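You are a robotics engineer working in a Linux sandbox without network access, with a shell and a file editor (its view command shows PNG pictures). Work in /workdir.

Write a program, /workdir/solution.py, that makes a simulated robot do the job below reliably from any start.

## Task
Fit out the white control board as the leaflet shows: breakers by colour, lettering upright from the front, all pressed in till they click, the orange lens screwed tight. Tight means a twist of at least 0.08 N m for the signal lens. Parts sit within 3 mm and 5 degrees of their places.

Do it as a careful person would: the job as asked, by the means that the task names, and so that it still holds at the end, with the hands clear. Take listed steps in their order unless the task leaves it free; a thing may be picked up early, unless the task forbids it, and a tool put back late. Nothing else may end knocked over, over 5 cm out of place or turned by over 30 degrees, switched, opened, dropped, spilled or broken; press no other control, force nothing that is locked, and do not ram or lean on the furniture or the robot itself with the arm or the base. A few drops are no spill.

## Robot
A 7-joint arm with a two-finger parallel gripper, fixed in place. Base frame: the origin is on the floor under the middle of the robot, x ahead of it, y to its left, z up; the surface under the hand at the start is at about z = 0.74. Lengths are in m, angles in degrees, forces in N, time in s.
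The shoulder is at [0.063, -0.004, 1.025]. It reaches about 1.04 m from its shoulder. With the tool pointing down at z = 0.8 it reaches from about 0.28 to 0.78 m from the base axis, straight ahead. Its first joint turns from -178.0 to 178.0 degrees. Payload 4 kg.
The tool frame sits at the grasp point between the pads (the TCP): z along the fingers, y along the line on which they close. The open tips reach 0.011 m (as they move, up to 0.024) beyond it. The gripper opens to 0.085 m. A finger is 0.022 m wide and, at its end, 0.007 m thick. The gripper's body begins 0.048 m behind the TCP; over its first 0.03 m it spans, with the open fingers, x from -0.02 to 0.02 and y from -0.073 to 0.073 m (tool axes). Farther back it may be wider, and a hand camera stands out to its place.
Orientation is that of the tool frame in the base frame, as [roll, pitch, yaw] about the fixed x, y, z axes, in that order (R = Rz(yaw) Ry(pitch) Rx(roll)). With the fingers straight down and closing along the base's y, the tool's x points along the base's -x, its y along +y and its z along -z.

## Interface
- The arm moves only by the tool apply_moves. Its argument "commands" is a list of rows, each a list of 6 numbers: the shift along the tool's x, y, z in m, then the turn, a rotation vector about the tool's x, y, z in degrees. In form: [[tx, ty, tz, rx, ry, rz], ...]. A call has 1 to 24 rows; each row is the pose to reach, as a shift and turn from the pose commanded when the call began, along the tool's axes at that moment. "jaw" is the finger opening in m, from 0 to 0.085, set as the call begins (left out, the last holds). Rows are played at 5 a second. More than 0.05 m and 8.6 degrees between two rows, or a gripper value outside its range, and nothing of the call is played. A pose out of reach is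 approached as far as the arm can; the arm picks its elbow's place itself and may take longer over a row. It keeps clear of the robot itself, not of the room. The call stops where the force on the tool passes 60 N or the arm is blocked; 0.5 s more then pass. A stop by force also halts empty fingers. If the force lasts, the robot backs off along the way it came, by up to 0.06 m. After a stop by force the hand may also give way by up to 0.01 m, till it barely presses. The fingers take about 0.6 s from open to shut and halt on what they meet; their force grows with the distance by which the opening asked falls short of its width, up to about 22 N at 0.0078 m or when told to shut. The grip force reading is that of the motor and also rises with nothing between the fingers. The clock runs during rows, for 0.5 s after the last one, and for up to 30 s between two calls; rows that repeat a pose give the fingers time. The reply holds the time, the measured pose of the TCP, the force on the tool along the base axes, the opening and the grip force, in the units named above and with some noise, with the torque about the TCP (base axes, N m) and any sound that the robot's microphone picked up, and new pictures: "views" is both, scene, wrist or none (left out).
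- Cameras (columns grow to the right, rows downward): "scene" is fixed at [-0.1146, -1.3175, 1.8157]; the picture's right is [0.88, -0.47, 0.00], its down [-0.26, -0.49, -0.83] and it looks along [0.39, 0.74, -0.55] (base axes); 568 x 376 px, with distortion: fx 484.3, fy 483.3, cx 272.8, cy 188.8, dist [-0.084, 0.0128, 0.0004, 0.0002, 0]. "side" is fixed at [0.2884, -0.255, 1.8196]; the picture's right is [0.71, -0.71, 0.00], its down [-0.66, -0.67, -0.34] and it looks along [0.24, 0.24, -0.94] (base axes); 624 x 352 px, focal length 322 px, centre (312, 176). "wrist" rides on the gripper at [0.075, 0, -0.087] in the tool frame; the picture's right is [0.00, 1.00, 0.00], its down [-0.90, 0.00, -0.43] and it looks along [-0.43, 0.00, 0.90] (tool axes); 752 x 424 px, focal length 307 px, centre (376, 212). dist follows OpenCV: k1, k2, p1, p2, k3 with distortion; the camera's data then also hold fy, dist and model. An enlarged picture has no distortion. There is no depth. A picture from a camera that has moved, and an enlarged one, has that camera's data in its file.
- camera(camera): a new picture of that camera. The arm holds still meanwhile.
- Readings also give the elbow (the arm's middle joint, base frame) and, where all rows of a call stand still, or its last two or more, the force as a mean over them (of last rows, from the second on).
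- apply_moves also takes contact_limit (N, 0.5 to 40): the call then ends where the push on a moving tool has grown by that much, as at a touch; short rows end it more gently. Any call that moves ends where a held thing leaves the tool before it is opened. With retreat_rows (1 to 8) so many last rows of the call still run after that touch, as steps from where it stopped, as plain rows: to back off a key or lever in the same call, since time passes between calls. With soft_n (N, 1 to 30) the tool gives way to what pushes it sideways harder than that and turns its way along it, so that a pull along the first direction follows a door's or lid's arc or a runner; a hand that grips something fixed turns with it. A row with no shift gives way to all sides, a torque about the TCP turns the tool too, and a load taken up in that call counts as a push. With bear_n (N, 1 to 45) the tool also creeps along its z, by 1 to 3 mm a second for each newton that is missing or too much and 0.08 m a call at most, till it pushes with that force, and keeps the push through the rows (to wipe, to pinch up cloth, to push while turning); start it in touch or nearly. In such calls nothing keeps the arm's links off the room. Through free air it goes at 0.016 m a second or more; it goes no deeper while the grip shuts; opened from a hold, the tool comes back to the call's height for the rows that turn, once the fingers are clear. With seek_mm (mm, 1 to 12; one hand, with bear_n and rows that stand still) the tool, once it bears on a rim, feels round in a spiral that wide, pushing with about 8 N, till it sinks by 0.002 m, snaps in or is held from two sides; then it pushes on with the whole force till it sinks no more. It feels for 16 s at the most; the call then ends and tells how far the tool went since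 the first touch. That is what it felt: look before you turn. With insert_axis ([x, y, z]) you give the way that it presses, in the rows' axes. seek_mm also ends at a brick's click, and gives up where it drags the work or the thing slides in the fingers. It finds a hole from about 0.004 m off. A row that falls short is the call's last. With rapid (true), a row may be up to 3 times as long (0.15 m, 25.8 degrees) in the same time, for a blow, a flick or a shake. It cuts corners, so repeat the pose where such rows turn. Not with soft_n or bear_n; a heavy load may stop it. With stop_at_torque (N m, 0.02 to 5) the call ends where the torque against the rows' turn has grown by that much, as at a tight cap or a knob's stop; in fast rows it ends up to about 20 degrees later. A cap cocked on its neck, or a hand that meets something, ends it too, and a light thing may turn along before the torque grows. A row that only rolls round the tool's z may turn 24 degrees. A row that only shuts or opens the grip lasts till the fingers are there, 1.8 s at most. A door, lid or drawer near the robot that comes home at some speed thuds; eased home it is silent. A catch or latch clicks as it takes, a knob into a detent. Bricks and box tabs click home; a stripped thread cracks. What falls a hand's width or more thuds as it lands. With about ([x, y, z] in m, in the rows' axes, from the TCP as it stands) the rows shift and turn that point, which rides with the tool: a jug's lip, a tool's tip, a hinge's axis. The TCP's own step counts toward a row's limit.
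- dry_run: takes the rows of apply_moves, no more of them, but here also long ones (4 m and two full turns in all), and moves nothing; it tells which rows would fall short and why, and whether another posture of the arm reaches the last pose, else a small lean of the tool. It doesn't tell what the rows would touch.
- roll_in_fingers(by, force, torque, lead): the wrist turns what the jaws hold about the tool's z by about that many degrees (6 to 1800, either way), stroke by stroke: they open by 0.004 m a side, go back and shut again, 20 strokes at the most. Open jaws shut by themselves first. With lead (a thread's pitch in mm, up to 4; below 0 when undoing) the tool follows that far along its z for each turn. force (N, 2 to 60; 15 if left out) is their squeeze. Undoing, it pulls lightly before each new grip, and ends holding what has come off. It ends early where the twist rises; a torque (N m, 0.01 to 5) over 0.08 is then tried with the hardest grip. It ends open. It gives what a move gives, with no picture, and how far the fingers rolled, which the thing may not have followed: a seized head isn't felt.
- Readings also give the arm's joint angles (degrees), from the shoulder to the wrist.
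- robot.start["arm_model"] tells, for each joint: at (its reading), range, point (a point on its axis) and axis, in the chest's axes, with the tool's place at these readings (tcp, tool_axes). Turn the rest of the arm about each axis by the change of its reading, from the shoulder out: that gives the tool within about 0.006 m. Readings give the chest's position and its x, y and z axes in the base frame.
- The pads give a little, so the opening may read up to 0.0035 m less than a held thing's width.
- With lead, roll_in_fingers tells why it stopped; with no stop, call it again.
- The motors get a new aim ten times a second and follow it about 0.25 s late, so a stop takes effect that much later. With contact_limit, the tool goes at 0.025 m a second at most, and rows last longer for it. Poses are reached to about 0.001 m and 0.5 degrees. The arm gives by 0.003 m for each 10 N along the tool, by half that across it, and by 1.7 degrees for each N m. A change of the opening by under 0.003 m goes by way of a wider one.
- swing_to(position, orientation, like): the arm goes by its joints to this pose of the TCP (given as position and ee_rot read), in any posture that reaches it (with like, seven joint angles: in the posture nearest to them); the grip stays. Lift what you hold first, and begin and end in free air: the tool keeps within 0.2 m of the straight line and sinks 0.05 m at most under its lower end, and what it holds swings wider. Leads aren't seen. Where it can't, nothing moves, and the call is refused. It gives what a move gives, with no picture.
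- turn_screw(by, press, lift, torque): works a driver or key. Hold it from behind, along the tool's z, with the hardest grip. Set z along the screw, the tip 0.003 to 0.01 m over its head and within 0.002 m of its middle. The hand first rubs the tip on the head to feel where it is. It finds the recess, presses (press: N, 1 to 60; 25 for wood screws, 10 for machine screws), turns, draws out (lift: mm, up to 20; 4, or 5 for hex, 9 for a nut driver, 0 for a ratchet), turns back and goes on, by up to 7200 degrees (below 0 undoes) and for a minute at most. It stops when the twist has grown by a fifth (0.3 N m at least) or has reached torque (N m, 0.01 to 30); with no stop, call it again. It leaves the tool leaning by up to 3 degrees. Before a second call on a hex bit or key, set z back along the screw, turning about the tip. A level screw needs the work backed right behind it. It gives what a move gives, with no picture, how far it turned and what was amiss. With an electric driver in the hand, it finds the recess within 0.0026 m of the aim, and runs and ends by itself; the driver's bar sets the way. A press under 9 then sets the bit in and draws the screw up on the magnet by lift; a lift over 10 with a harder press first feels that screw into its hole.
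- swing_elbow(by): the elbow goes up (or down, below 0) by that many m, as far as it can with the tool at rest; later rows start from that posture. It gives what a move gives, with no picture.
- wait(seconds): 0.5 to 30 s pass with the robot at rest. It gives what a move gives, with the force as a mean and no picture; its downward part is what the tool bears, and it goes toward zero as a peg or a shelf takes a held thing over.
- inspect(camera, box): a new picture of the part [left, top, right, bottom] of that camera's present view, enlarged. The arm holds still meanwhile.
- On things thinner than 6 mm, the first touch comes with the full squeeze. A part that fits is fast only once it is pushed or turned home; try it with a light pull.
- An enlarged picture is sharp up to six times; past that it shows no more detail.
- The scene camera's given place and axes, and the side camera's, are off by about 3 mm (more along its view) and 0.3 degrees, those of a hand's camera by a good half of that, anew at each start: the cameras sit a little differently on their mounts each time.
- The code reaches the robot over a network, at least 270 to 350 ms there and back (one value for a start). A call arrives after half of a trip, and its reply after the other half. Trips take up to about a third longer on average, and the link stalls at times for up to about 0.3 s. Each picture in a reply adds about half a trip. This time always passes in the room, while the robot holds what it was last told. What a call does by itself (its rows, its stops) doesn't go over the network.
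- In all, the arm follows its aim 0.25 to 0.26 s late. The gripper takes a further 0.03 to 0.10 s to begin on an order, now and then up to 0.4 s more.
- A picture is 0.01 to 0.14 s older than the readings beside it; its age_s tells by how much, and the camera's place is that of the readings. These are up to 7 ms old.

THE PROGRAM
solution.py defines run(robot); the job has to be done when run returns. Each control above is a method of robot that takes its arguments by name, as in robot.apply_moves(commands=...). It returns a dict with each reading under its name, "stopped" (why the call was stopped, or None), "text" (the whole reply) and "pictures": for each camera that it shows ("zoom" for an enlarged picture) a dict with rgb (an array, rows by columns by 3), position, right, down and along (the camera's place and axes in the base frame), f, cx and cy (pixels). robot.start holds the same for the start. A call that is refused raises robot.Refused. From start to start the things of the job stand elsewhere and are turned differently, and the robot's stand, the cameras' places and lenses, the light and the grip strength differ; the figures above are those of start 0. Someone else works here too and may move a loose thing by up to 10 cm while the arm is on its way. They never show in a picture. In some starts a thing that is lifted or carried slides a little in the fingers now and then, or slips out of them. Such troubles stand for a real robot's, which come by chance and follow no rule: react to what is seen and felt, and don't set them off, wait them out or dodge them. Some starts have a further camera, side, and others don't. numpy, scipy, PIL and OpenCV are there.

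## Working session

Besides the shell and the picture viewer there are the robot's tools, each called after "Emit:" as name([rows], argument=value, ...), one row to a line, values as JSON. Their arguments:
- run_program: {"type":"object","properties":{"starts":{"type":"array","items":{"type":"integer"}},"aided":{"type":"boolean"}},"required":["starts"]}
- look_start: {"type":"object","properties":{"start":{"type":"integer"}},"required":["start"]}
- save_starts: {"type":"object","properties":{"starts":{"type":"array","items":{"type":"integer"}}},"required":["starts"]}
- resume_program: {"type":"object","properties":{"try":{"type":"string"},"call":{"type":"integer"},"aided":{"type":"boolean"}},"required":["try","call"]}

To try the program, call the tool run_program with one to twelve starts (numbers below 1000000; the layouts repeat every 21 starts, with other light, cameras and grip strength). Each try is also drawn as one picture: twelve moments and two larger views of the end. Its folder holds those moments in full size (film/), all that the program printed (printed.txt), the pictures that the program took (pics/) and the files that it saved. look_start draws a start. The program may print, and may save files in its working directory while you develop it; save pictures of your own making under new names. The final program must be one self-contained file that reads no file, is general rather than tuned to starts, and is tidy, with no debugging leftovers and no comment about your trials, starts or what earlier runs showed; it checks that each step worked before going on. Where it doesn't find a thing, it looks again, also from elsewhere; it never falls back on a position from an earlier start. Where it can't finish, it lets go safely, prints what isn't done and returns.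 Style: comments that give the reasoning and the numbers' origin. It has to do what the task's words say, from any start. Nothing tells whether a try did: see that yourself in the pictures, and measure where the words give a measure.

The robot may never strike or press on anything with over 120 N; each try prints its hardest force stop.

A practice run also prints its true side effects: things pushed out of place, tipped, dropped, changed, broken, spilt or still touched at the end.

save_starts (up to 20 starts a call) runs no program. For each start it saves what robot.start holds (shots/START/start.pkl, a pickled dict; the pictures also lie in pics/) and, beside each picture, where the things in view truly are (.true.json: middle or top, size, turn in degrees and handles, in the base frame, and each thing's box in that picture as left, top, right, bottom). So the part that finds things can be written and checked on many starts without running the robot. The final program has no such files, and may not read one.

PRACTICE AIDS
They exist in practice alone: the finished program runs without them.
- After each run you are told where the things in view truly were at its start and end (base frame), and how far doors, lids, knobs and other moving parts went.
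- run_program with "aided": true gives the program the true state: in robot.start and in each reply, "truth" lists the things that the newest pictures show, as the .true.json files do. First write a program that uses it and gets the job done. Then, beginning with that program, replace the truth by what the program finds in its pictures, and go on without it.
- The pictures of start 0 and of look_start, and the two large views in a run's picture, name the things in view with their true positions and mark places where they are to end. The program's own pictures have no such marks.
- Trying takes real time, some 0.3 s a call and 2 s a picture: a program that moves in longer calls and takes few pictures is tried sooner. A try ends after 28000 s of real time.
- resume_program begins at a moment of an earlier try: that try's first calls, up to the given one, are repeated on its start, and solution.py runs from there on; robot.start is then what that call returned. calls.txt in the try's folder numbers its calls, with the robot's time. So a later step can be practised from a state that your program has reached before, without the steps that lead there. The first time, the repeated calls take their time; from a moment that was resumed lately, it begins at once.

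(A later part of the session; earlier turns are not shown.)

```bash
cd /workdir && ls src dev runs | head -80 && wc -l src/*.py && cat src/a_base.py
```

```text
dev:
ba.py
base.py
both.sh
build.sh
c1.py
e1.py
e2.py
e3.py
e4.py
e5.py
g1.py
he0.npy
lay.py
lg.py
mont.py
rec.py
t1.py
t10.py
t11.py
t12.py
t13.py
t14.py
t2.py
t3.py
t4.py
t5.py
t6.py
t7.py
t8.py
t9.py
tri.py

runs:
002_start1
004_start0
005_start0
006_start0
007_start0
008_start0
009_start1
009_start12
009_start3
009_start7
010_start0
010_start19
011_start21
011_start22
011_start23
011_start24
011_start25
011_start26
011_start27
012_start28
012_start29
012_start30
012_start31
012_start32
012_start33
012_start34
012_start35
012_start36
012_start37
012_start38
012_start39

src:
a_base.py
b_models.py
c_sight.py
d_board.py
e_parts.py
f_plan.py
g_hand.py
h_job.py
  269 src/a_base.py
  294 src/b_models.py
  222 src/c_sight.py
   75 src/d_board.py
  306 src/e_parts.py
  310 src/f_plan.py
  360 src/g_hand.py
  182 src/h_job.py
 2018 total
"""Fit out the control board as its leaflet shows.

The hand camera finds the board and the loose parts by fitting models of them
to its pictures. Each part is then gripped, measured again in the fingers, set
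into its place and pressed till it clicks; the lens is screwed on instead.

Lengths are in mm and angles in degrees; only the Arm class talks metres.
A pose is a 4 x 4 matrix, and most helpers also take a stack of them.
"""
import itertools

import cv2
import numpy as np
from scipy.spatial.transform import Rotation

EX, EY, EZ = np.eye(3)


class Trouble(Exception):
    """A step did not work; the message says what was seen or felt."""


# ---------------------------------------------------------------- geometry

def turn(vector):
    """Rotation matrix of a rotation vector in degrees."""
    vector = np.array(vector, float)
    flat = Rotation.from_rotvec(vector.reshape(-1, 3), degrees=True)
    return flat.as_matrix().reshape(vector.shape[:-1] + (3, 3))


def turn_vector(R):
    return Rotation.from_matrix(np.array(R)).as_rotvec(degrees=True)


def about(axis, angle):
    return turn(np.asarray(angle, float)[..., None] * axis)


def pose(R=np.eye(3), p=np.zeros(3)):
    R, p = np.asarray(R, float), np.asarray(p, float)
    T = np.zeros(np.broadcast_shapes(R.shape[:-2], p.shape[:-1]) + (4, 4))
    T[..., :3, :3], T[..., :3, 3], T[..., 3, 3] = R, p, 1
    return T


def inverse(T):
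    R = np.swapaxes(T[..., :3, :3], -1, -2)
    return pose(R, -(R @ T[..., :3, 3:])[..., 0])


def place(T, points):
    """Points of a frame, seen from outside it."""
    return points @ np.swapaxes(T[..., :3, :3], -1, -2) + T[..., None, :3, 3]


def shifted(T, by):
    return pose(T[..., :3, :3], T[..., :3, 3] + by)


def turned(T, R, pivot):
    """T turned by R (outer axes) about a point."""
    arm = (T[..., :3, 3] - pivot)[..., None]
    return pose(R @ T[..., :3, :3], pivot + (R @ arm)[..., 0])


def length(v):
    return np.linalg.norm(v, axis=-1)


def unit(v):
    return v / np.maximum(length(v), 1e-9)[..., None]


def angle_between(a, b):
    return np.degrees(np.arctan2(length(np.cross(a, b)), np.sum(a * b, -1)))


def swing(a, b):
    """Rotation vector of the shortest turn from direction a to direction b."""
    return unit(np.cross(a, b)) * angle_between(a, b)[..., None]


def difference(A, B):
    """How far two poses are apart, in mm and in degrees."""
    return (length(A[:3, 3] - B[:3, 3]),
            length(turn_vector(A[:3, :3].T @ B[:3, :3])))


def wrap(angle):
    return (angle + 180) % 360 - 180


def nudged(T, step):
    """T shifted, and turned about its own origin, both along the outer axes."""
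    return pose(turn(step[3:]) @ T[:3, :3], T[:3, 3] + step[:3])


def nearest_on(path, T):
    """The pose on a path of rows that lies nearest to T."""
    starts, legs = path[:-1, :3, 3], np.diff(path[:, :3, 3], axis=0)
    t = np.clip(np.sum((T[:3, 3] - starts) * legs, 1) / (length(legs) ** 2 + 1e-9), 0, 1)
    points = starts + legs * t[:, None]
    row = length(points - T[:3, 3]).argmin()
    return pose(path[row + 1, :3, :3], points[row])


# --------------------------------------------------------------------- arm

# Link lengths as the arm model at the start gives them.
SHOULDER = np.array([60.0, 0.0, 1025.0])
UPPER_ARM, FOREARM, WRIST_TO_TCP = 420.8, 314.3, 309.5
# The stated 0.78 m with the tool down puts the wrist 725 mm from the shoulder;
# a little is kept in hand for corrections.
REACH = 717.0
# Joints 6 and 7 end at 117 and 175 degrees.
BEND_LIMIT, ROLL_LIMIT = 108.0, 165.0
TOOL_DOWN = np.diag([-1.0, 1.0, -1.0])
# Just under the 50 mm and 8.6 degrees that a row may take.
ROW_MM, ROW_DEG, ROWS_A_CALL = 47.0, 8.2, 24


def tool_down(yaw, pitch=0.0):
    """Fingers down; a positive pitch tips them away from the camera's side."""
    return about(EZ, yaw) @ about(EY, -pitch) @ TOOL_DOWN


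def wrist_of(T):
    return T[..., :3, 3] - WRIST_TO_TCP * T[..., :3, 2] - SHOULDER


def wrist_joints(T):
    """Joints 6 and 7 for a tool pose, with the elbow straight up."""
    wrist = wrist_of(T)
    span = np.clip(length(wrist), 200, UPPER_ARM + FOREARM - 0.1)
    ahead = unit(wrist)
    up = unit(EZ - ahead * ahead[..., 2:])
    along = (span ** 2 + UPPER_ARM ** 2 - FOREARM ** 2) / (2 * span)
    rise = np.sqrt(UPPER_ARM ** 2 - along ** 2)
    forearm = unit(ahead * (span - along)[..., None] - up * rise[..., None])
    hinge = np.cross(T[..., :3, 2], forearm)
    roll = np.arctan2(-np.sum(hinge * T[..., :3, 0], -1),
                      np.sum(hinge * T[..., :3, 1], -1))
    return angle_between(forearm, T[..., :3, 2]), np.degrees(roll)


def reachable(T, slack=0.0):
    bend, roll = wrist_joints(T)
    return ((length(wrist_of(T)) <= REACH + slack) & (np.abs(roll) <= ROLL_LIMIT + slack)
            & (bend <= BEND_LIMIT + slack) & (bend >= 15 - slack))


def within_reach(T):
    """T drawn towards the shoulder, at its height, till the arm reaches it."""
    wrist = wrist_of(T)
    room = np.sqrt(np.maximum(REACH ** 2 - wrist[..., 2] ** 2, 0))
    level = wrist * [1, 1, 0]
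    return shifted(T, -unit(level) * np.maximum(length(level) - room, 0)[..., None])


def lean_and_yaw(T):
    lean = swing(-EZ, T[:3, 2])
    upright = turn(-lean) @ T[:3, :3] @ TOOL_DOWN
    return lean, np.degrees(np.arctan2(upright[1, 0], upright[0, 0]))


def line(A, B, roll=None, step=ROW_MM):
    """Row poses from A to B. Given joint 7 at A, the hand yaws the way round
    that keeps that joint furthest from its ends; otherwise the short way."""
    (lean_a, yaw_a), (lean_b, yaw_b) = lean_and_yaw(A), lean_and_yaw(B)
    shift, tip = B[:3, 3] - A[:3, 3], lean_b - lean_a
    short = wrap(yaw_b - yaw_a)

    def rows(yaw):
        # Lean and yaw partly add up, by the sine of half the lean.
        mix = np.sin(np.radians(max(length(lean_a), length(lean_b))) / 2)
        sweep = np.sqrt(tip @ tip + yaw ** 2 + 2 * mix * length(tip) * abs(yaw))
        count = int(np.ceil(max(length(shift) / step, sweep / ROW_DEG, 1e-6)))
        t = np.arange(1, count + 1) / count
        R = turn(lean_a + tip * t[:, None]) @ about(EZ, yaw_a + yaw * t) @ TOOL_DOWN
        return pose(R, A[:3, 3] + shift * t[:, None])

    if roll is None:
        return rows(short)
    ways = [rows(short), rows(short - np.copysign(360, short))]
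    return min(ways, key=lambda way: abs(roll_after(way, roll)))


def roll_after(path, roll):
    """Joint 7 at the end of a path that begins with it at roll."""
    return np.unwrap(np.r_[roll, wrist_joints(path)[1]], period=360)[-1]


class Arm:
    """The robot's calls, in mm and in base-frame poses.

    Rows count from the commanded pose, which no reading gives, so it is carried
    along here as the aim."""

    def __init__(self, robot):
        self.robot = robot
        self.sounds = []
        self.note(robot.start)
        self.aim = self.pose

    def note(self, reply):
        self.reply = reply
        R = Rotation.from_euler('xyz', reply['ee_rot'], degrees=True).as_matrix()
        self.pose = pose(R, 1000 * np.array(reply['position']))
        self.opening = 1000 * reply['opening']
        self.force = np.array(reply.get('mean force', reply['force']))
        self.roll = reply['joint angles'][6]
        self.stopped = reply.get('stopped') or next((key for key in reply if 'out of reach' in key), None)
        if reply.get('heard'):
            self.sounds.append(str(reply['heard']))

    def heard(self, sound):
        return any(sound in entry for entry in self.sounds)

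    def play(self, path, hold=0, jaw=None, picture=False, **options):
        """Play poses as rows. Returns why the robot stopped early, or None."""
        path = list(path) + [path[-1]] * hold
        if jaw is not None:
            options['jaw'] = float(np.clip(jaw, 0, 85)) / 1000
        while path:
            chunk, path = np.array(path[:ROWS_A_CALL]), path[ROWS_A_CALL:]
            steps = inverse(self.aim) @ chunk
            rows = np.c_[steps[:, :3, 3] / 1000, turn_vector(steps[:, :3, :3])]
            views = 'wrist' if picture and not path else 'none'
            self.note(self.robot.apply_moves(commands=rows.tolist(), views=views, **options))
            if self.stopped:
                on_line = "on the row's line" in self.stopped
                self.aim = nearest_on(np.r_[self.aim[None], chunk], self.pose) if on_line else self.pose
                break
            self.aim = chunk[-1]
        return self.stopped

    def move(self, goal, step=ROW_MM, **options):
        return self.play(line(self.aim, goal, step=step), **options)

    def shift(self, by, **options):
        return self.move(shifted(self.aim, by), **options)

    def set_jaw(self, opening):
        return self.play([self.aim], jaw=opening)

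    def take_bearing(self):
        """At rest in free air the tool is within 0.6 mm and 0.3 degrees of the
        commanded pose; whatever is beyond that is an error of the aim."""
        shift = self.pose[:3, 3] - self.aim[:3, 3]
        twist = turn_vector(self.pose[:3, :3] @ self.aim[:3, :3].T)
        self.aim = nudged(self.aim, np.r_[shift - 0.7 * np.clip(shift, -0.6, 0.6),
                                          twist - 0.7 * np.clip(twist, -0.3, 0.3)])

    def swing_to(self, goal):
        """Go by the joints, into the elbow-up posture that the plans assume."""
        bend, roll = wrist_joints(goal)
        heading = np.degrees(np.arctan2(*wrist_of(goal)[1::-1]))
        self.note(self.robot.swing_to(
            position=(goal[:3, 3] / 1000).tolist(),
            orientation=Rotation.from_matrix(goal[:3, :3]).as_euler('xyz', degrees=True).tolist(),
            like=[float(heading), 20, 0, 70, 0, float(bend), float(roll)]))
        self.aim = self.pose

    def raise_elbow(self):
        """The elbow drifts sideways as the hand turns, and takes joint 7 along."""
        if abs(wrap(self.roll - wrist_joints(self.pose)[1])) > 15:
            self.note(self.robot.swing_elbow(by=0.3))
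            self.aim = self.pose
```

```bash
cd /workdir && cat src/g_hand.py
```

```text
# ------------------------------------------------------------- the handling

# The held part is measured with its foot this far above the rim.
HOVER = 14.0
# The lens takes two turns of 3 mm from where it first sits on its thread.
# It is tightened to nearly twice the 0.08 N m asked: readings are noisy by 0.02.
THREAD_LEAD, THREAD_DEPTH, TIGHT = 3.0, 7.0, 0.15


class Hand:
    """Moves of the hand that know about the bench and about the part held."""

    def __init__(self, arm, world, mount, tint):
        self.arm, self.world, self.mount, self.tint = arm, world, mount, tint
        self.planner = Planner(world)
        self.part = self.grip = self.width = None

    def view(self):
        """The picture that came with the last move."""
        arm = self.arm
        view = View(arm.reply['pictures']['wrist'], arm.pose, arm.opening, self.mount)
        view.settle(self.world.board, self.world.leaflet, self.tint)
        return view

    def held(self):
        """Where the part in the fingers is."""
        return self.arm.pose @ inverse(self.grip)

    def height(self, seat):
        """How far the lowest point of the part held is above its place in the seat."""
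        return place(self.held(), self.part.model.cloud)[:, 2].min() - self.world.board[2, 3] - seat.foot

    def check_hold(self):
        """The pads give up to 3.5 mm; a part caught askew holds them further apart."""
        if self.part and not -4.5 < self.arm.opening - self.width < 2.5:
            raise Trouble('the fingers are %.0f mm apart, not %.0f' % (self.arm.opening, self.width))

    # Through the air

    def route(self, goal, opening):
        """Rows that go up, across above the tallest thing, and down; the way
        across is drawn up and back as far as the leaflet demands."""
        arm, world = self.arm, self.world
        load = hand_boxes(max(opening, arm.opening))
        if self.part:
            load += self.part.model.boxes.at(inverse(self.grip))
        level = max([part.boxes().corners()[..., 2].max() for part in world.parts] + [world.board[2, 3] + 30])
        things = world.leaflet + Boxes(pose(p=(level - 50) * EZ), (2000, 2000, 50))
        ends = [within_reach(shifted(T, max(level + 14 - load.at(T).corners()[..., 2].min(), 0) * EZ))
                for T in (arm.aim, goal)]
        wanted = things.clearance(load, np.array(ends), 20).min() - 2
        best = (2.0, None)
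        for up, back in sorted(itertools.product((0, 30, 80, 160, 280), (0, 50, 110, 200)), key=sum):
            vias = [within_reach(shifted(T, (-min(back, max(T[0, 3] - 400, 0)), 0, up))) for T in ends]
            stations, path = [ends[0]] + vias * bool(up or back) + [ends[1]], []
            for A, B in zip(stations, stations[1:]):
                path += list(within_reach(line(A, B, wrist_joints(A)[1])))
            path = np.array(path)
            halfway = pose(path[:, :3, :3], (path + np.r_[ends[0][None], path[:-1]])[:, :3, 3] / 2)
            room = things.clearance(load, np.r_[path, halfway], 20).min()
            if room > best[0] and reachable(path, 8).all():
                best = (room, path)
                if room >= wanted:
                    break
        if best[1] is None:
            raise Trouble('no free way for the hand')
        # Rows cut corners, so the hand pauses where it turns from or to a plumb line.
        rise = list(line(arm.aim, ends[0])) + [ends[0]] if difference(arm.aim, ends[0])[0] > 1 else []
        fall = [ends[1]] + list(line(ends[1], goal)) if difference(ends[1], goal)[0] > 1 else []
        return rise + list(best[1]) + fall

    def travel(self, goal, jaw=None, picture=False):
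        arm = self.arm
        goal = within_reach(goal)
        stopped = arm.play(self.route(goal, jaw or 0), hold=2, jaw=jaw, picture=picture)
        if stopped:
            raise Trouble(stopped)
        self.check_hold()
        if difference(arm.pose, goal)[0] > 8:
            raise Trouble('the hand did not get there')
        arm.take_bearing()

    def look_from(self, goal):
        self.travel(goal, jaw=85, picture=True)
        return self.view()

    def let_go(self):
        """Open a little, make sure of that, and only then rise."""
        arm = self.arm
        opening = min(max(arm.opening, self.width or 0) + 2 * RELEASE_GAP, 85)
        for _ in range(3):
            arm.set_jaw(opening)
            if arm.opening > opening - 2.5:
                break
        self.part = None

    def rise(self, by=45.0):
        self.arm.move(within_reach(shifted(self.arm.aim, by * EZ)))

    # Picking

    def pick(self, move):
        """From the stand-off down to the part, feeling the way, and shut the fingers."""
        arm = self.arm
        near = move.tool @ pose(p=-40 * EZ)
        stopped = arm.play(np.r_[line(arm.aim, within_reach(near), step=5), line(near, move.tool, step=4)],
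                           hold=1, jaw=move.opening, contact_limit=6)
        if stopped and difference(arm.pose, move.tool)[0] > 2.5:
            short = difference(arm.pose, move.tool)[0]
            arm.move(within_reach(arm.aim @ pose(p=-25 * EZ)))
            raise Trouble('the fingers met something %.0f mm short of the grip' % short)
        # 8 mm short of the width is the full squeeze.
        arm.set_jaw(move.width - 12)
        # The pads centre the part, so only a miss along them stays in the grip.
        miss = (inverse(move.tool) @ arm.pose)[:3, 3] * [1, 0, 1]
        self.part, self.grip, self.width = move.part, move.grip @ pose(p=miss), move.width
        self.world.parts.remove(move.part)
        self.check_hold()

    def measure_hold(self):
        """Fit the held part to the last picture. The pads fix three of its six
        freedoms; the rest are as at the pick, unless it has clearly slid."""
        arm, model, view = self.arm, self.part.model, self.view()
        fingers = finger_boxes(arm.opening).at(arm.pose)
        labels = np.where(view.fingers > 0, np.uint8(COLOUR['black']), view.scenery)
        view.fingers[:] = 0
        area = model.weights.sum() / 4

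        def score(poses):
            return evidence(model, poses, [(view, labels)])[0] / area

        axes = np.kron(np.eye(2), arm.pose[:3, :3])
        expected = self.held()
        kept, share = refine(model, expected, axes @ firm(0.5, 0.3, 0.5, 0.7, 1.2, 0.7) @ axes.T,
                             [view], fingers, (2, 1.5, 1, 0.7, 0.7))
        starts = [expected]
        if share < 0.6:
            starts.append(climb(expected[None], score, self.world.rng, np.array([5, 0, 5, 0, 15, 0]),
                                arm.pose[:3, :3])[0])
        slid, slid_share = max((refine(model, T, axes @ firm(5, 0.5, 5, 1.2, 10, 1.2) @ axes.T,
                                       [view], fingers, (4, 3, 2, 1.5, 1, 0.7, 0.7)) for T in starts),
                               key=lambda result: result[1])
        self.dbg = (kept, share, slid, slid_share, expected)
        shift, tip = difference(slid, expected)
        if slid_share > share + 0.08 or (slid_share > share - 0.03 and (shift > 1.8 or tip > 4)):
            kept, share = slid, slid_share
        if share < 0.3:
            raise Trouble('the picture does not show it in the fingers')
        self.grip = inverse(kept) @ arm.pose

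    # Placing

    def home(self, seat):
        """The tool's pose that puts the part, as it is held, into the seat."""
        if seat.kind == 'socket':
            stroke = self.stroke(self.grip, seat.foot + THREAD_DEPTH)
            if not len(stroke):
                raise Trouble('it is held so that it cannot be turned')
            return shifted(stroke[0], -THREAD_DEPTH * EZ)
        site = self.planner.arriving(seat, grips=Grips(self.grip, self.width, 0), slack=1.5)
        site.check([0])
        costs = site.costs[:, 0] + [difference(T, self.arm.aim)[1] / 200 for T in site.tools[:, 0]]
        if np.isinf(costs.min()):
            raise Trouble('it is held so that the hand would be in the way')
        return site.tools[costs.argmin(), 0]

    def bring(self, seat):
        """Hover over the seat with the hold freshly measured; returns home."""
        home = self.home(seat)
        for _ in range(3):
            self.travel(shifted(home, (seat.rim - seat.foot + HOVER) * EZ), picture=True)
            self.measure_hold()
            before, home = home, self.home(seat)
            shift, twist = difference(before, home)
            if shift < 6 and twist < 8:
                return home
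        raise Trouble('it keeps moving in the fingers')

    def push(self, path, limit):
        """Go along the path till the push has grown to limit. True at a touch."""
        stopped = self.arm.play(path, contact_limit=limit)
        if stopped and 'force' not in stopped:
            raise Trouble(stopped)
        self.check_hold()
        return bool(stopped)

    def lower(self, seat, home, limit):
        """Line up just over the rim, then sink slowly: a stop comes 0.25 s late,
        which at 2 mm a row is 2.5 mm, or some 5 N more."""
        over = shifted(home, (seat.rim - seat.foot + 4) * EZ)
        return self.push(np.r_[line(self.arm.aim, over, step=4), over[None],
                               line(over, shifted(home, -7 * EZ), step=2)], limit)

    def bear_down(self, limit):
        self.push(line(self.arm.aim, shifted(self.arm.aim, -14 * EZ), step=1.5), limit)

    def feel_in(self, force):
        """Let the robot feel round for the opening, pressing plumb."""
        arm = self.arm
        arm.play([arm.aim], hold=2, bear_n=force, seek_mm=3, insert_axis=(-arm.aim[2, :3]).tolist())
        arm.aim = arm.pose
        self.check_hold()

    def insert(self, seat):
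        """Put the part into a frame, slot or holder. True if it clicked; False if
        it is in but didn't. Parts click at 4 to 5 N; a rim takes 15 N before the
        part tips in the fingers."""
        arm = self.arm
        for attempt in range(4):
            home = self.bring(seat)
            arm.sounds.clear()
            self.lower(seat, home, 4 if seat.kind == 'holder' else 8)
            if not arm.heard('snap') and self.height(seat) > 3 and attempt:
                self.feel_in(10)
            inside = self.height(seat) < 3
            if inside and not arm.heard('snap') and seat.kind != 'holder':
                self.bear_down(14)
            if inside or arm.heard('snap'):
                return arm.heard('snap')
            print('  it stopped %.1f mm short; lifting it to measure again' % self.height(seat))
        raise Trouble('it does not go in')

    def set_down(self, seat, home):
        if not self.lower(seat, home, 3):
            self.bear_down(3)

    def put_back(self):
        """Set the part held down in a free place, as it is held. False if none serves."""
        arm, part = self.arm, self.part
        grips = Grips(self.grip, self.width, 0)
        best = (np.inf, None)
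        for stop, cost in self.planner.stops(part.model, self.held()[:3, 3]):
            if stop.kind == 'bench' and cost < best[0]:
                site = self.planner.arriving(stop, grips=grips, slack=1.5)
                site.check([0])
                best = min(best, (cost + site.costs.min(), stop), key=lambda entry: entry[0])
        if best[1] is None:
            return False
        try:
            home = self.home(best[1])
            self.travel(shifted(home, 25 * EZ))
            self.set_down(best[1], home)
        except Trouble as trouble:
            print('  trouble:', trouble)
            return False
        self.let_go()
        part.pose, part.views = self.world.board @ best[1].pose, []
        self.world.parts.append(part)
        self.rise()
        return True

    def press(self, part):
        """Press on the middle of a part with the shut fingertips till it clicks."""
        arm, model = self.arm, part.model
        top = place(part.pose, model.top * EZ[None])[0]
        outward = np.cross(-EZ, unit(top * [1, 1, 0]))
        heading = np.degrees(np.arctan2(part.pose[1, 0], part.pose[0, 0]))
        tools = np.array([pose(about(outward, lean) @ tool_down(heading + yaw), top) @ pose(p=-finger_tip(0) * EZ)
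                          for lean in range(0, 31, 3) for yaw in (0, 180, 90, 270)])
        good = (reachable(shifted(tools, 15 * EZ)) & reachable(shifted(tools, -10 * EZ))
                & (self.world.obstacles(part).clearance(hand_boxes(0), shifted(tools, -2 * EZ)) > 1))
        if not good.any():
            raise Trouble('the fingertips cannot get at it')
        tool = tools[good.argmax()]
        self.travel(shifted(tool, 22 * EZ), jaw=0)
        arm.sounds.clear()
        self.push(line(arm.aim, shifted(tool, -16 * EZ), step=2), 18)
        proud = (arm.pose[:3, 3] + finger_tip(0) * arm.pose[:3, 2])[2] - 11 * abs(arm.pose[2, 0]) - top[2]
        self.rise(30)
        return arm.heard('snap'), proud

    # Screwing

    def stroke(self, grip, foot):
        """The longest run of tool poses, 8 degrees apart and clockwise from above,
        that the hand can go through round the socket with that grip on the lens."""
        world = self.world
        lens = world.board @ pose(about(EZ, -np.arange(0, 360, 8.0)), (*SOCKET, foot - LENS.foot))
        tools = lens @ grip
        room = world.obstacles().clearance(hand_boxes(2 * (LENS.half[0] + RELEASE_GAP)), shifted(tools, -2 * EZ))
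        good = (room > 1) & reachable(tools) & reachable(shifted(tools, 10 * EZ), 3)
        runs = [list(run) for ok, run in itertools.groupby(range(2 * len(good)), lambda i: good[i % len(good)]) if ok]
        return tools[np.array(max(runs, key=len, default=[]), int)[:len(good)] % len(good)]

    def regrip(self, foot):
        """Let go of the lens, wind the wrist back and grip it again, as upright as
        the arm's reach allows a stroke of 80 degrees."""
        arm, part = self.arm, self.part
        grips = [pose(about(EY, pitch) @ TOOL_DOWN, (0, 0, LENS.foot + 6.5 + 11 * np.sin(np.radians(abs(pitch)))))
                 @ pose(p=-finger_tip(self.width) * EZ) for size in range(0, 33, 4) for pitch in (size, -size)]
        grip = next((grip for grip in grips if len(self.stroke(grip, foot)) > 10), None)
        if grip is None:
            raise Trouble('the hand has no room to turn it')
        stroke = self.stroke(grip, foot)
        self.let_go()
        if difference(grip, pose(about(EZ, lean_and_yaw(grip)[1] - lean_and_yaw(self.grip)[1])) @ self.grip)[1] < 5:
            # Leaning as before, the open fingers go back round the lens.
            here = np.argmin([difference(T, arm.aim)[1] for T in stroke])
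            stopped = arm.play([T for A, B in zip([arm.aim, *stroke[here:0:-1]], stroke[here::-1])
                                for T in line(A, B)], hold=1)
        else:
            self.travel(shifted(stroke[0], 40 * EZ))
            stopped = arm.move(stroke[0], step=4, contact_limit=6)
        if stopped:
            raise Trouble(stopped)
        arm.set_jaw(self.width - 12)
        self.part, self.grip = part, grip
        self.check_hold()

    def twist(self):
        """The torque with which the lens resists being screwed on, about its axis."""
        arm = self.arm
        lever = (arm.pose[:3, 3] - place(self.world.board, np.array([[*SOCKET, 0]]))[0]) / 1000
        return arm.reply['moment'][2] + np.cross(lever, arm.force)[2]

    def screw(self, seat):
        """Set the lens on its socket and turn it stroke by stroke till it is tight."""
        arm = self.arm
        axis = (self.world.board @ seat.pose)[:3, 3]
        for attempt in range(4):
            self.lower(seat, self.bring(seat), 3)
            if self.height(seat) < THREAD_DEPTH + 2.5:
                break
            print('  the lens stopped %.1f mm high; lifting it to measure again' % self.height(seat))
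        else:
            raise Trouble('it does not go over the socket')
        total = 0.0
        while total < 1500:
            foot = seat.foot + self.height(seat)
            stroke = self.stroke(self.grip, foot)
            here = np.argmin([difference(T, arm.aim)[1] for T in stroke]) if len(stroke) else 0
            angles = 8.0 * np.arange(1, len(stroke) - here)
            if len(angles):
                # A millimetre of the arm's give keeps a light push on the thread.
                sink = np.outer(1.0 + THREAD_LEAD * angles / 360, EZ)
                path = shifted(turned(pose(arm.aim[:3, :3], np.r_[arm.aim[:2, 3], arm.pose[2, 3]]),
                                      about(EZ, -angles), axis), -sink)
                stopped = arm.play(path, stop_at_torque=TIGHT)
                self.check_hold()
                total += angles[np.argmin([difference(T, arm.pose)[1] for T in path])]
                print('  turned', total, 'height %.1f' % self.height(seat), 'twist %.2f' % self.twist(), arm.force, stopped)
                if stopped:
                    if self.tighten(axis):
                        return
                    continue
            self.regrip(seat.foot + self.height(seat))
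        raise Trouble('it does not come tight')

    def tighten(self, axis):
        """Turn on by single degrees. True once the twist holds at rest."""
        arm = self.arm
        for _ in range(8):
            arm.play([turned(arm.aim, about(EZ, -1.5), axis)], hold=2)
            self.check_hold()
            print('    twist %.3f' % self.twist(), arm.reply['moment'], arm.force, arm.sounds)
            if self.twist() > TIGHT:
                return True
        return False
```

```bash
cd /workdir && cat src/h_job.py dev/rec.py
```

```text
# ------------------------------------------------------------------ the job

# Where the camera sits in the tool's frame, as stated.
CAMERA = np.array([75.0, 0.0, -87.0])
# Camera places in the board's frame, with the hand's yaw and pitch. Together they
# cover the table, and the hand's half turn among them calibrates the mount.
SURVEY = [((28, 320, 360), -90, -20), ((28, 80, 340), -90, -15), ((-12, 0, 330), -180, -12),
          ((28, -80, 340), -270, -15), ((28, -320, 360), -270, -20)]
CLOSER = [((x, y, 250), -180, -15) for x, ys in ((-150, (-400, -150, 150, 400)), (100, (400, 200, -200, -400)))
          for y in ys]


def lookout(eye, yaw, pitch):
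    """The tool's pose that puts the camera at eye; a pitch of -25 looks plumb."""
    R = tool_down(yaw, pitch)
    return within_reach(pose(R, eye - R @ CAMERA))


class Job:
    def __init__(self, robot):
        self.robot, self.arm = robot, Arm(robot)
        self.hand = self.world = None

    def find_board(self):
        """From high up, then from five nearer places: the board, the mount, the parts."""
        arm = self.arm
        picture = self.robot.start['pictures']['wrist']
        mount = pose(p=camera_axes(picture).T @ (1000 * np.array(picture['position']) - arm.pose[:3, 3]))

        def view():
            return View(arm.reply['pictures']['wrist'], arm.pose, arm.opening, mount)

        # The leaflet, the tallest thing on the table, ends at z = 1010.
        arm.move(within_reach(shifted(arm.aim, max(1130 - arm.aim[2, 3], 0) * EZ)), jaw=85)
        for x, y in ((620, 0), (560, 250), (560, -250), (480, 0)):
            arm.swing_to(lookout(np.array([x, y, 1270]), -180, -25))
            arm.play([arm.aim], hold=1, picture=True)
            views = [view()]
            match, board = spot_board(views[0])
            if match > 0.55:
                break
        else:
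            raise Trouble('the board is not in sight')
        tint = views[0].settle(board, Boxes(), None)
        for spot, yaw, pitch in SURVEY:
            goal = lookout(place(board, np.array([spot]))[0], yaw, pitch)
            if arm.play(within_reach(line(arm.aim, goal, arm.roll)), hold=2, picture=True):
                raise Trouble(arm.stopped)
            arm.take_bearing()
            views.append(view())
            views[-1].settle(board, Boxes(), tint)
        board, mount, share = calibrate(views, board, mount)
        if share < 0.25:
            raise Trouble("the board's edges are not where they should be")
        leaflet = find_leaflet(views, board)
        for each in views:
            each.settle(board, leaflet, tint)
        self.world = World(board, leaflet)
        self.hand = Hand(arm, self.world, mount, tint)
        self.world.search_all(views)

    def look_round(self, model, near=None):
        """Look till no part of this kind is missing: where one was lost, then over
        the whole table, then closer."""
        world, views = self.world, []
        spots = [(place(world.board, np.array([spot]))[0], yaw, pitch) for spot, yaw, pitch in SURVEY + CLOSER]
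        if near is not None:
            heading = np.degrees(np.arctan2(near[1], near[0])) - 180
            spots[:0] = [(np.r_[near[:2] + shift, world.board[2, 3] + 300], heading + yaw, -20)
                         for shift, yaw in (((-20, 0), 0), ((-40, -70), 50), ((-40, 70), -50))]
        for spot in spots:
            try:
                views.append(self.hand.look_from(lookout(*spot)))
            except Trouble as trouble:
                print('  no look from there:', trouble)
                continue
            world.review(views[-1])
            # Two views settle a pose much better than one.
            if len(views) > 1:
                world.search_all(views[-3:])
                for colour in {model.key, model.pieces[0].colour} - {model.key}:
                    world.search(model, views[-3:], colour)
                if not world.missing(model):
                    return

    def approach(self, seat):
        """Plan a move and look at its part from the stand-off, till the two agree."""
        hand, world = self.hand, self.world
        move = hand.planner.next_move(seat)
        for _ in range(5):
            part, planned = move.part, move.tool
            self.last_seen = part.centre
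            view = hand.look_from(planned @ pose(p=-STAND_OFF * EZ))
            world.review(view, part)
            if not world.refit(part, view):
                world.parts.remove(part)
                raise Trouble('the %s is not where it was' % part.model.name)
            world.search_all([view])
            again = hand.planner.adjust(move)
            if again:
                return again
            move = hand.planner.next_move(seat)
        raise Trouble('the plan does not settle')

    def deliver(self, seat):
        """Put the part held into a seat and let go."""
        hand, part = self.hand, self.hand.part
        self.last_seen = None
        clicked = True
        if seat.kind == 'bench':
            hand.set_down(seat, hand.bring(seat))
        elif seat.kind == 'socket':
            hand.screw(seat)
        else:
            clicked = hand.insert(seat) or seat.kind == 'holder'
        hand.let_go()
        part.pose, part.views, part.stops = self.world.board @ seat.pose, [], part.stops + 1
        self.world.parts.append(part)
        hand.rise()
        if not clicked or self.arm.heard('pop'):
            clicked, proud = hand.press(part)
            print('  pressed', clicked, proud)
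            if not clicked:
                raise Trouble('it did not click')
        if seat in SEATS:
            part.seat = seat

    def recover(self):
        """After trouble: empty the hand safely and bring it clear."""
        arm, hand = self.arm, self.hand
        if hand.part:
            self.last_seen = hand.held()[:3, 3]
        if hand.part and arm.opening > hand.width - 4.5:
            if hand.put_back():
                return
        hand.let_go()
        hand.rise(60)

    def fill(self, seat):
        """Work at one seat till it is done or eight tries have failed."""
        world, self.last_seen = self.world, None
        for _ in range(10):
            if any(part.seat is seat for part in world.parts):
                return True
            try:
                if world.missing(seat.model) and (self.last_seen is not None or not any(
                        part.model is seat.model for part in world.loose())):
                    self.look_round(seat.model, self.last_seen)
                    self.last_seen = None
                if not any(part.model is seat.model for part in world.loose()):
                    print('  no %s is to be seen' % seat.model.name)
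                    return False
                self.arm.raise_elbow()
                move = self.approach(seat)
                print('%s%s' % (move.seat, '' if move.seat is seat else ', on the way'))
                self.hand.pick(move)
                self.deliver(move.seat)
            except (Trouble, self.robot.Refused) as trouble:
                print('  trouble:', trouble)
                self.recover()
        return any(part.seat is seat for part in world.parts)

    def work(self):
        self.find_board()
        undone = [seat for seat in SEATS if not self.fill(seat)]
        self.hand.look_from(lookout(place(self.world.board, np.array([SURVEY[2][0]]))[0], *SURVEY[2][1:]))
        return undone


def run(robot):
    job = Job(robot)
    try:
        undone = job.work()
    except (Trouble, robot.Refused) as trouble:
        print('Stopped:', trouble)
        undone = [seat for seat in SEATS if not job.world or all(part.seat is not seat for part in job.world.parts)]
    for seat in undone:
        print('Not done:', seat)
    if not undone:
        print('All %d parts are in.' % len(SEATS))


# ---- dev only
import pickle as _pk, time as _time
np.set_printoptions(precision=1, suppress=True, linewidth=200)
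class _Rec:
    def __init__(s, robot):
        s._r = robot; s.Refused = robot.Refused; s._n = 0; s._f = open('log.pkl', 'wb'); s.truth = None; s.t = 0
        s.start = s._keep('start', {}, robot.start)
    def _keep(s, name, kw, r):
        q = dict(r); s.t = r.get('time', s.t)
        if r.get('pictures'):
            q['pictures'] = {k: dict(v, rgb=cv2.imencode('.png', v['rgb'])[1].tobytes()) for k, v in r['pictures'].items() if k in ('wrist', 'zoom')}
        _pk.dump((name, kw, q), s._f); s._f.flush(); s._n += 1
        if r.get('truth'): s.truth = r['truth']
        return {k: v for k, v in r.items() if k != 'truth'}
    def mark(s, *a):
        _pk.dump(('mark', a, {}), s._f); s._f.flush()
    def __getattr__(s, name):
        f = getattr(s._r, name)
        return lambda **kw: s._keep(name, kw, f(**kw))
_R = [None]; _log = open('dev.txt', 'w'); _print = print
def _say(*a):
    _print('[%d %.0f]' % (_R[0]._n - 1, _R[0].t), *a, file=_log, flush=True)
def print(*a):
    _say(*a)
    if str(a[0]).startswith(('  trouble', 'Stopped', 'Not done', 'All', '  it ', '  no', '  the')): _print(*a)
def _wrap(cls, name, after):
    f = getattr(cls, name)
    def g(self, *a, **k):
        r = f(self, *a, **k); after(self, r, *a, **k); return r
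    setattr(cls, name, g)
def _rel(A, B, T):
    return np.r_[T[:3, :3].T @ (B[:3, 3] - A[:3, 3]), T[:3, :3].T @ turn_vector(B[:3, :3] @ A[:3, :3].T)]
def _hold(h, r):
    k, ks, s, ss, e = h.dbg; T = h.arm.pose
    _say('    hold kept %.2f' % ks, _rel(e, k, T), 'slid %.2f' % ss, _rel(e, s, T), 'used', 'kept' if np.allclose(h.held(), k) else 'SLID', 'open %.1f' % h.arm.opening)
    _R[0].mark('hold', KINDS.index(h.part.model), h.held(), e, h.mount, h.world.board, h.tint)
_wrap(Hand, 'measure_hold', _hold)
def _low(h, r, seat=None, home=None, *a):
    if h.part:
        S = h.world.board @ seat.pose if isinstance(seat, Seat) else h._S
        h._S = S
        _say('    at', (h.held()[:3, 3] - S[:3, 3]), 'tilt %.1f' % angle_between(h.held()[:3, 2], S[:3, 2]), 'F', h.arm.force, 'M', h.arm.reply['moment'], h.arm.sounds, (h.arm.stopped or '')[:40], 'lean %.0f' % angle_between(h.arm.pose[:3, 2], -EZ))
for _n in ('lower', 'bear_down', 'feel_in'): _wrap(Hand, _n, _low)
_refit = World.refit
def _refit2(w, part, view):
    before = part.pose; r = _refit(w, part, view)
    _say('    refit', part.model.name, r, _rel(before, part.pose, np.eye(4)), len(part.views), np.round(w.last, 2).tolist(), 'at', part.centre - w.board[:3, 3], 'tilt %.0f' % angle_between(part.pose[:3, 2], EZ))
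    return r
World.refit = _refit2
_search = World.search
def _search2(w, model, views, colour=None):
    n = len(w.parts); _search(w, model, views, colour)
    for p in w.parts[n:]: _say('    found', model.name, p.centre - w.board[:3, 3], 'tilt %.0f' % angle_between(p.pose[:3, 2], EZ), len(p.views))
World.search = _search2
_wrap(Hand, 'pick', lambda h, r, m: _say('    picked cost %.1f w %.0f/%.0f lean %.0f open %.1f' % (m.own_cost, m.width, m.opening, angle_between(m.tool[:3, 2], -EZ), h.arm.opening), 'miss', _rel(m.tool, h.arm.pose, m.tool), 'F', h.arm.force, 'j', np.round(h.arm.reply['joint angles'])))
_run = run
def run(robot):
    t = _time.time(); c = _time.process_time()
    r = _R[0] = _Rec(robot)
    try: _run(r)
    finally: _print('calls', r._n, 'sim %.0f real %.0f cpu %.0f' % (r.t, _time.time() - t, _time.process_time() - c))
```

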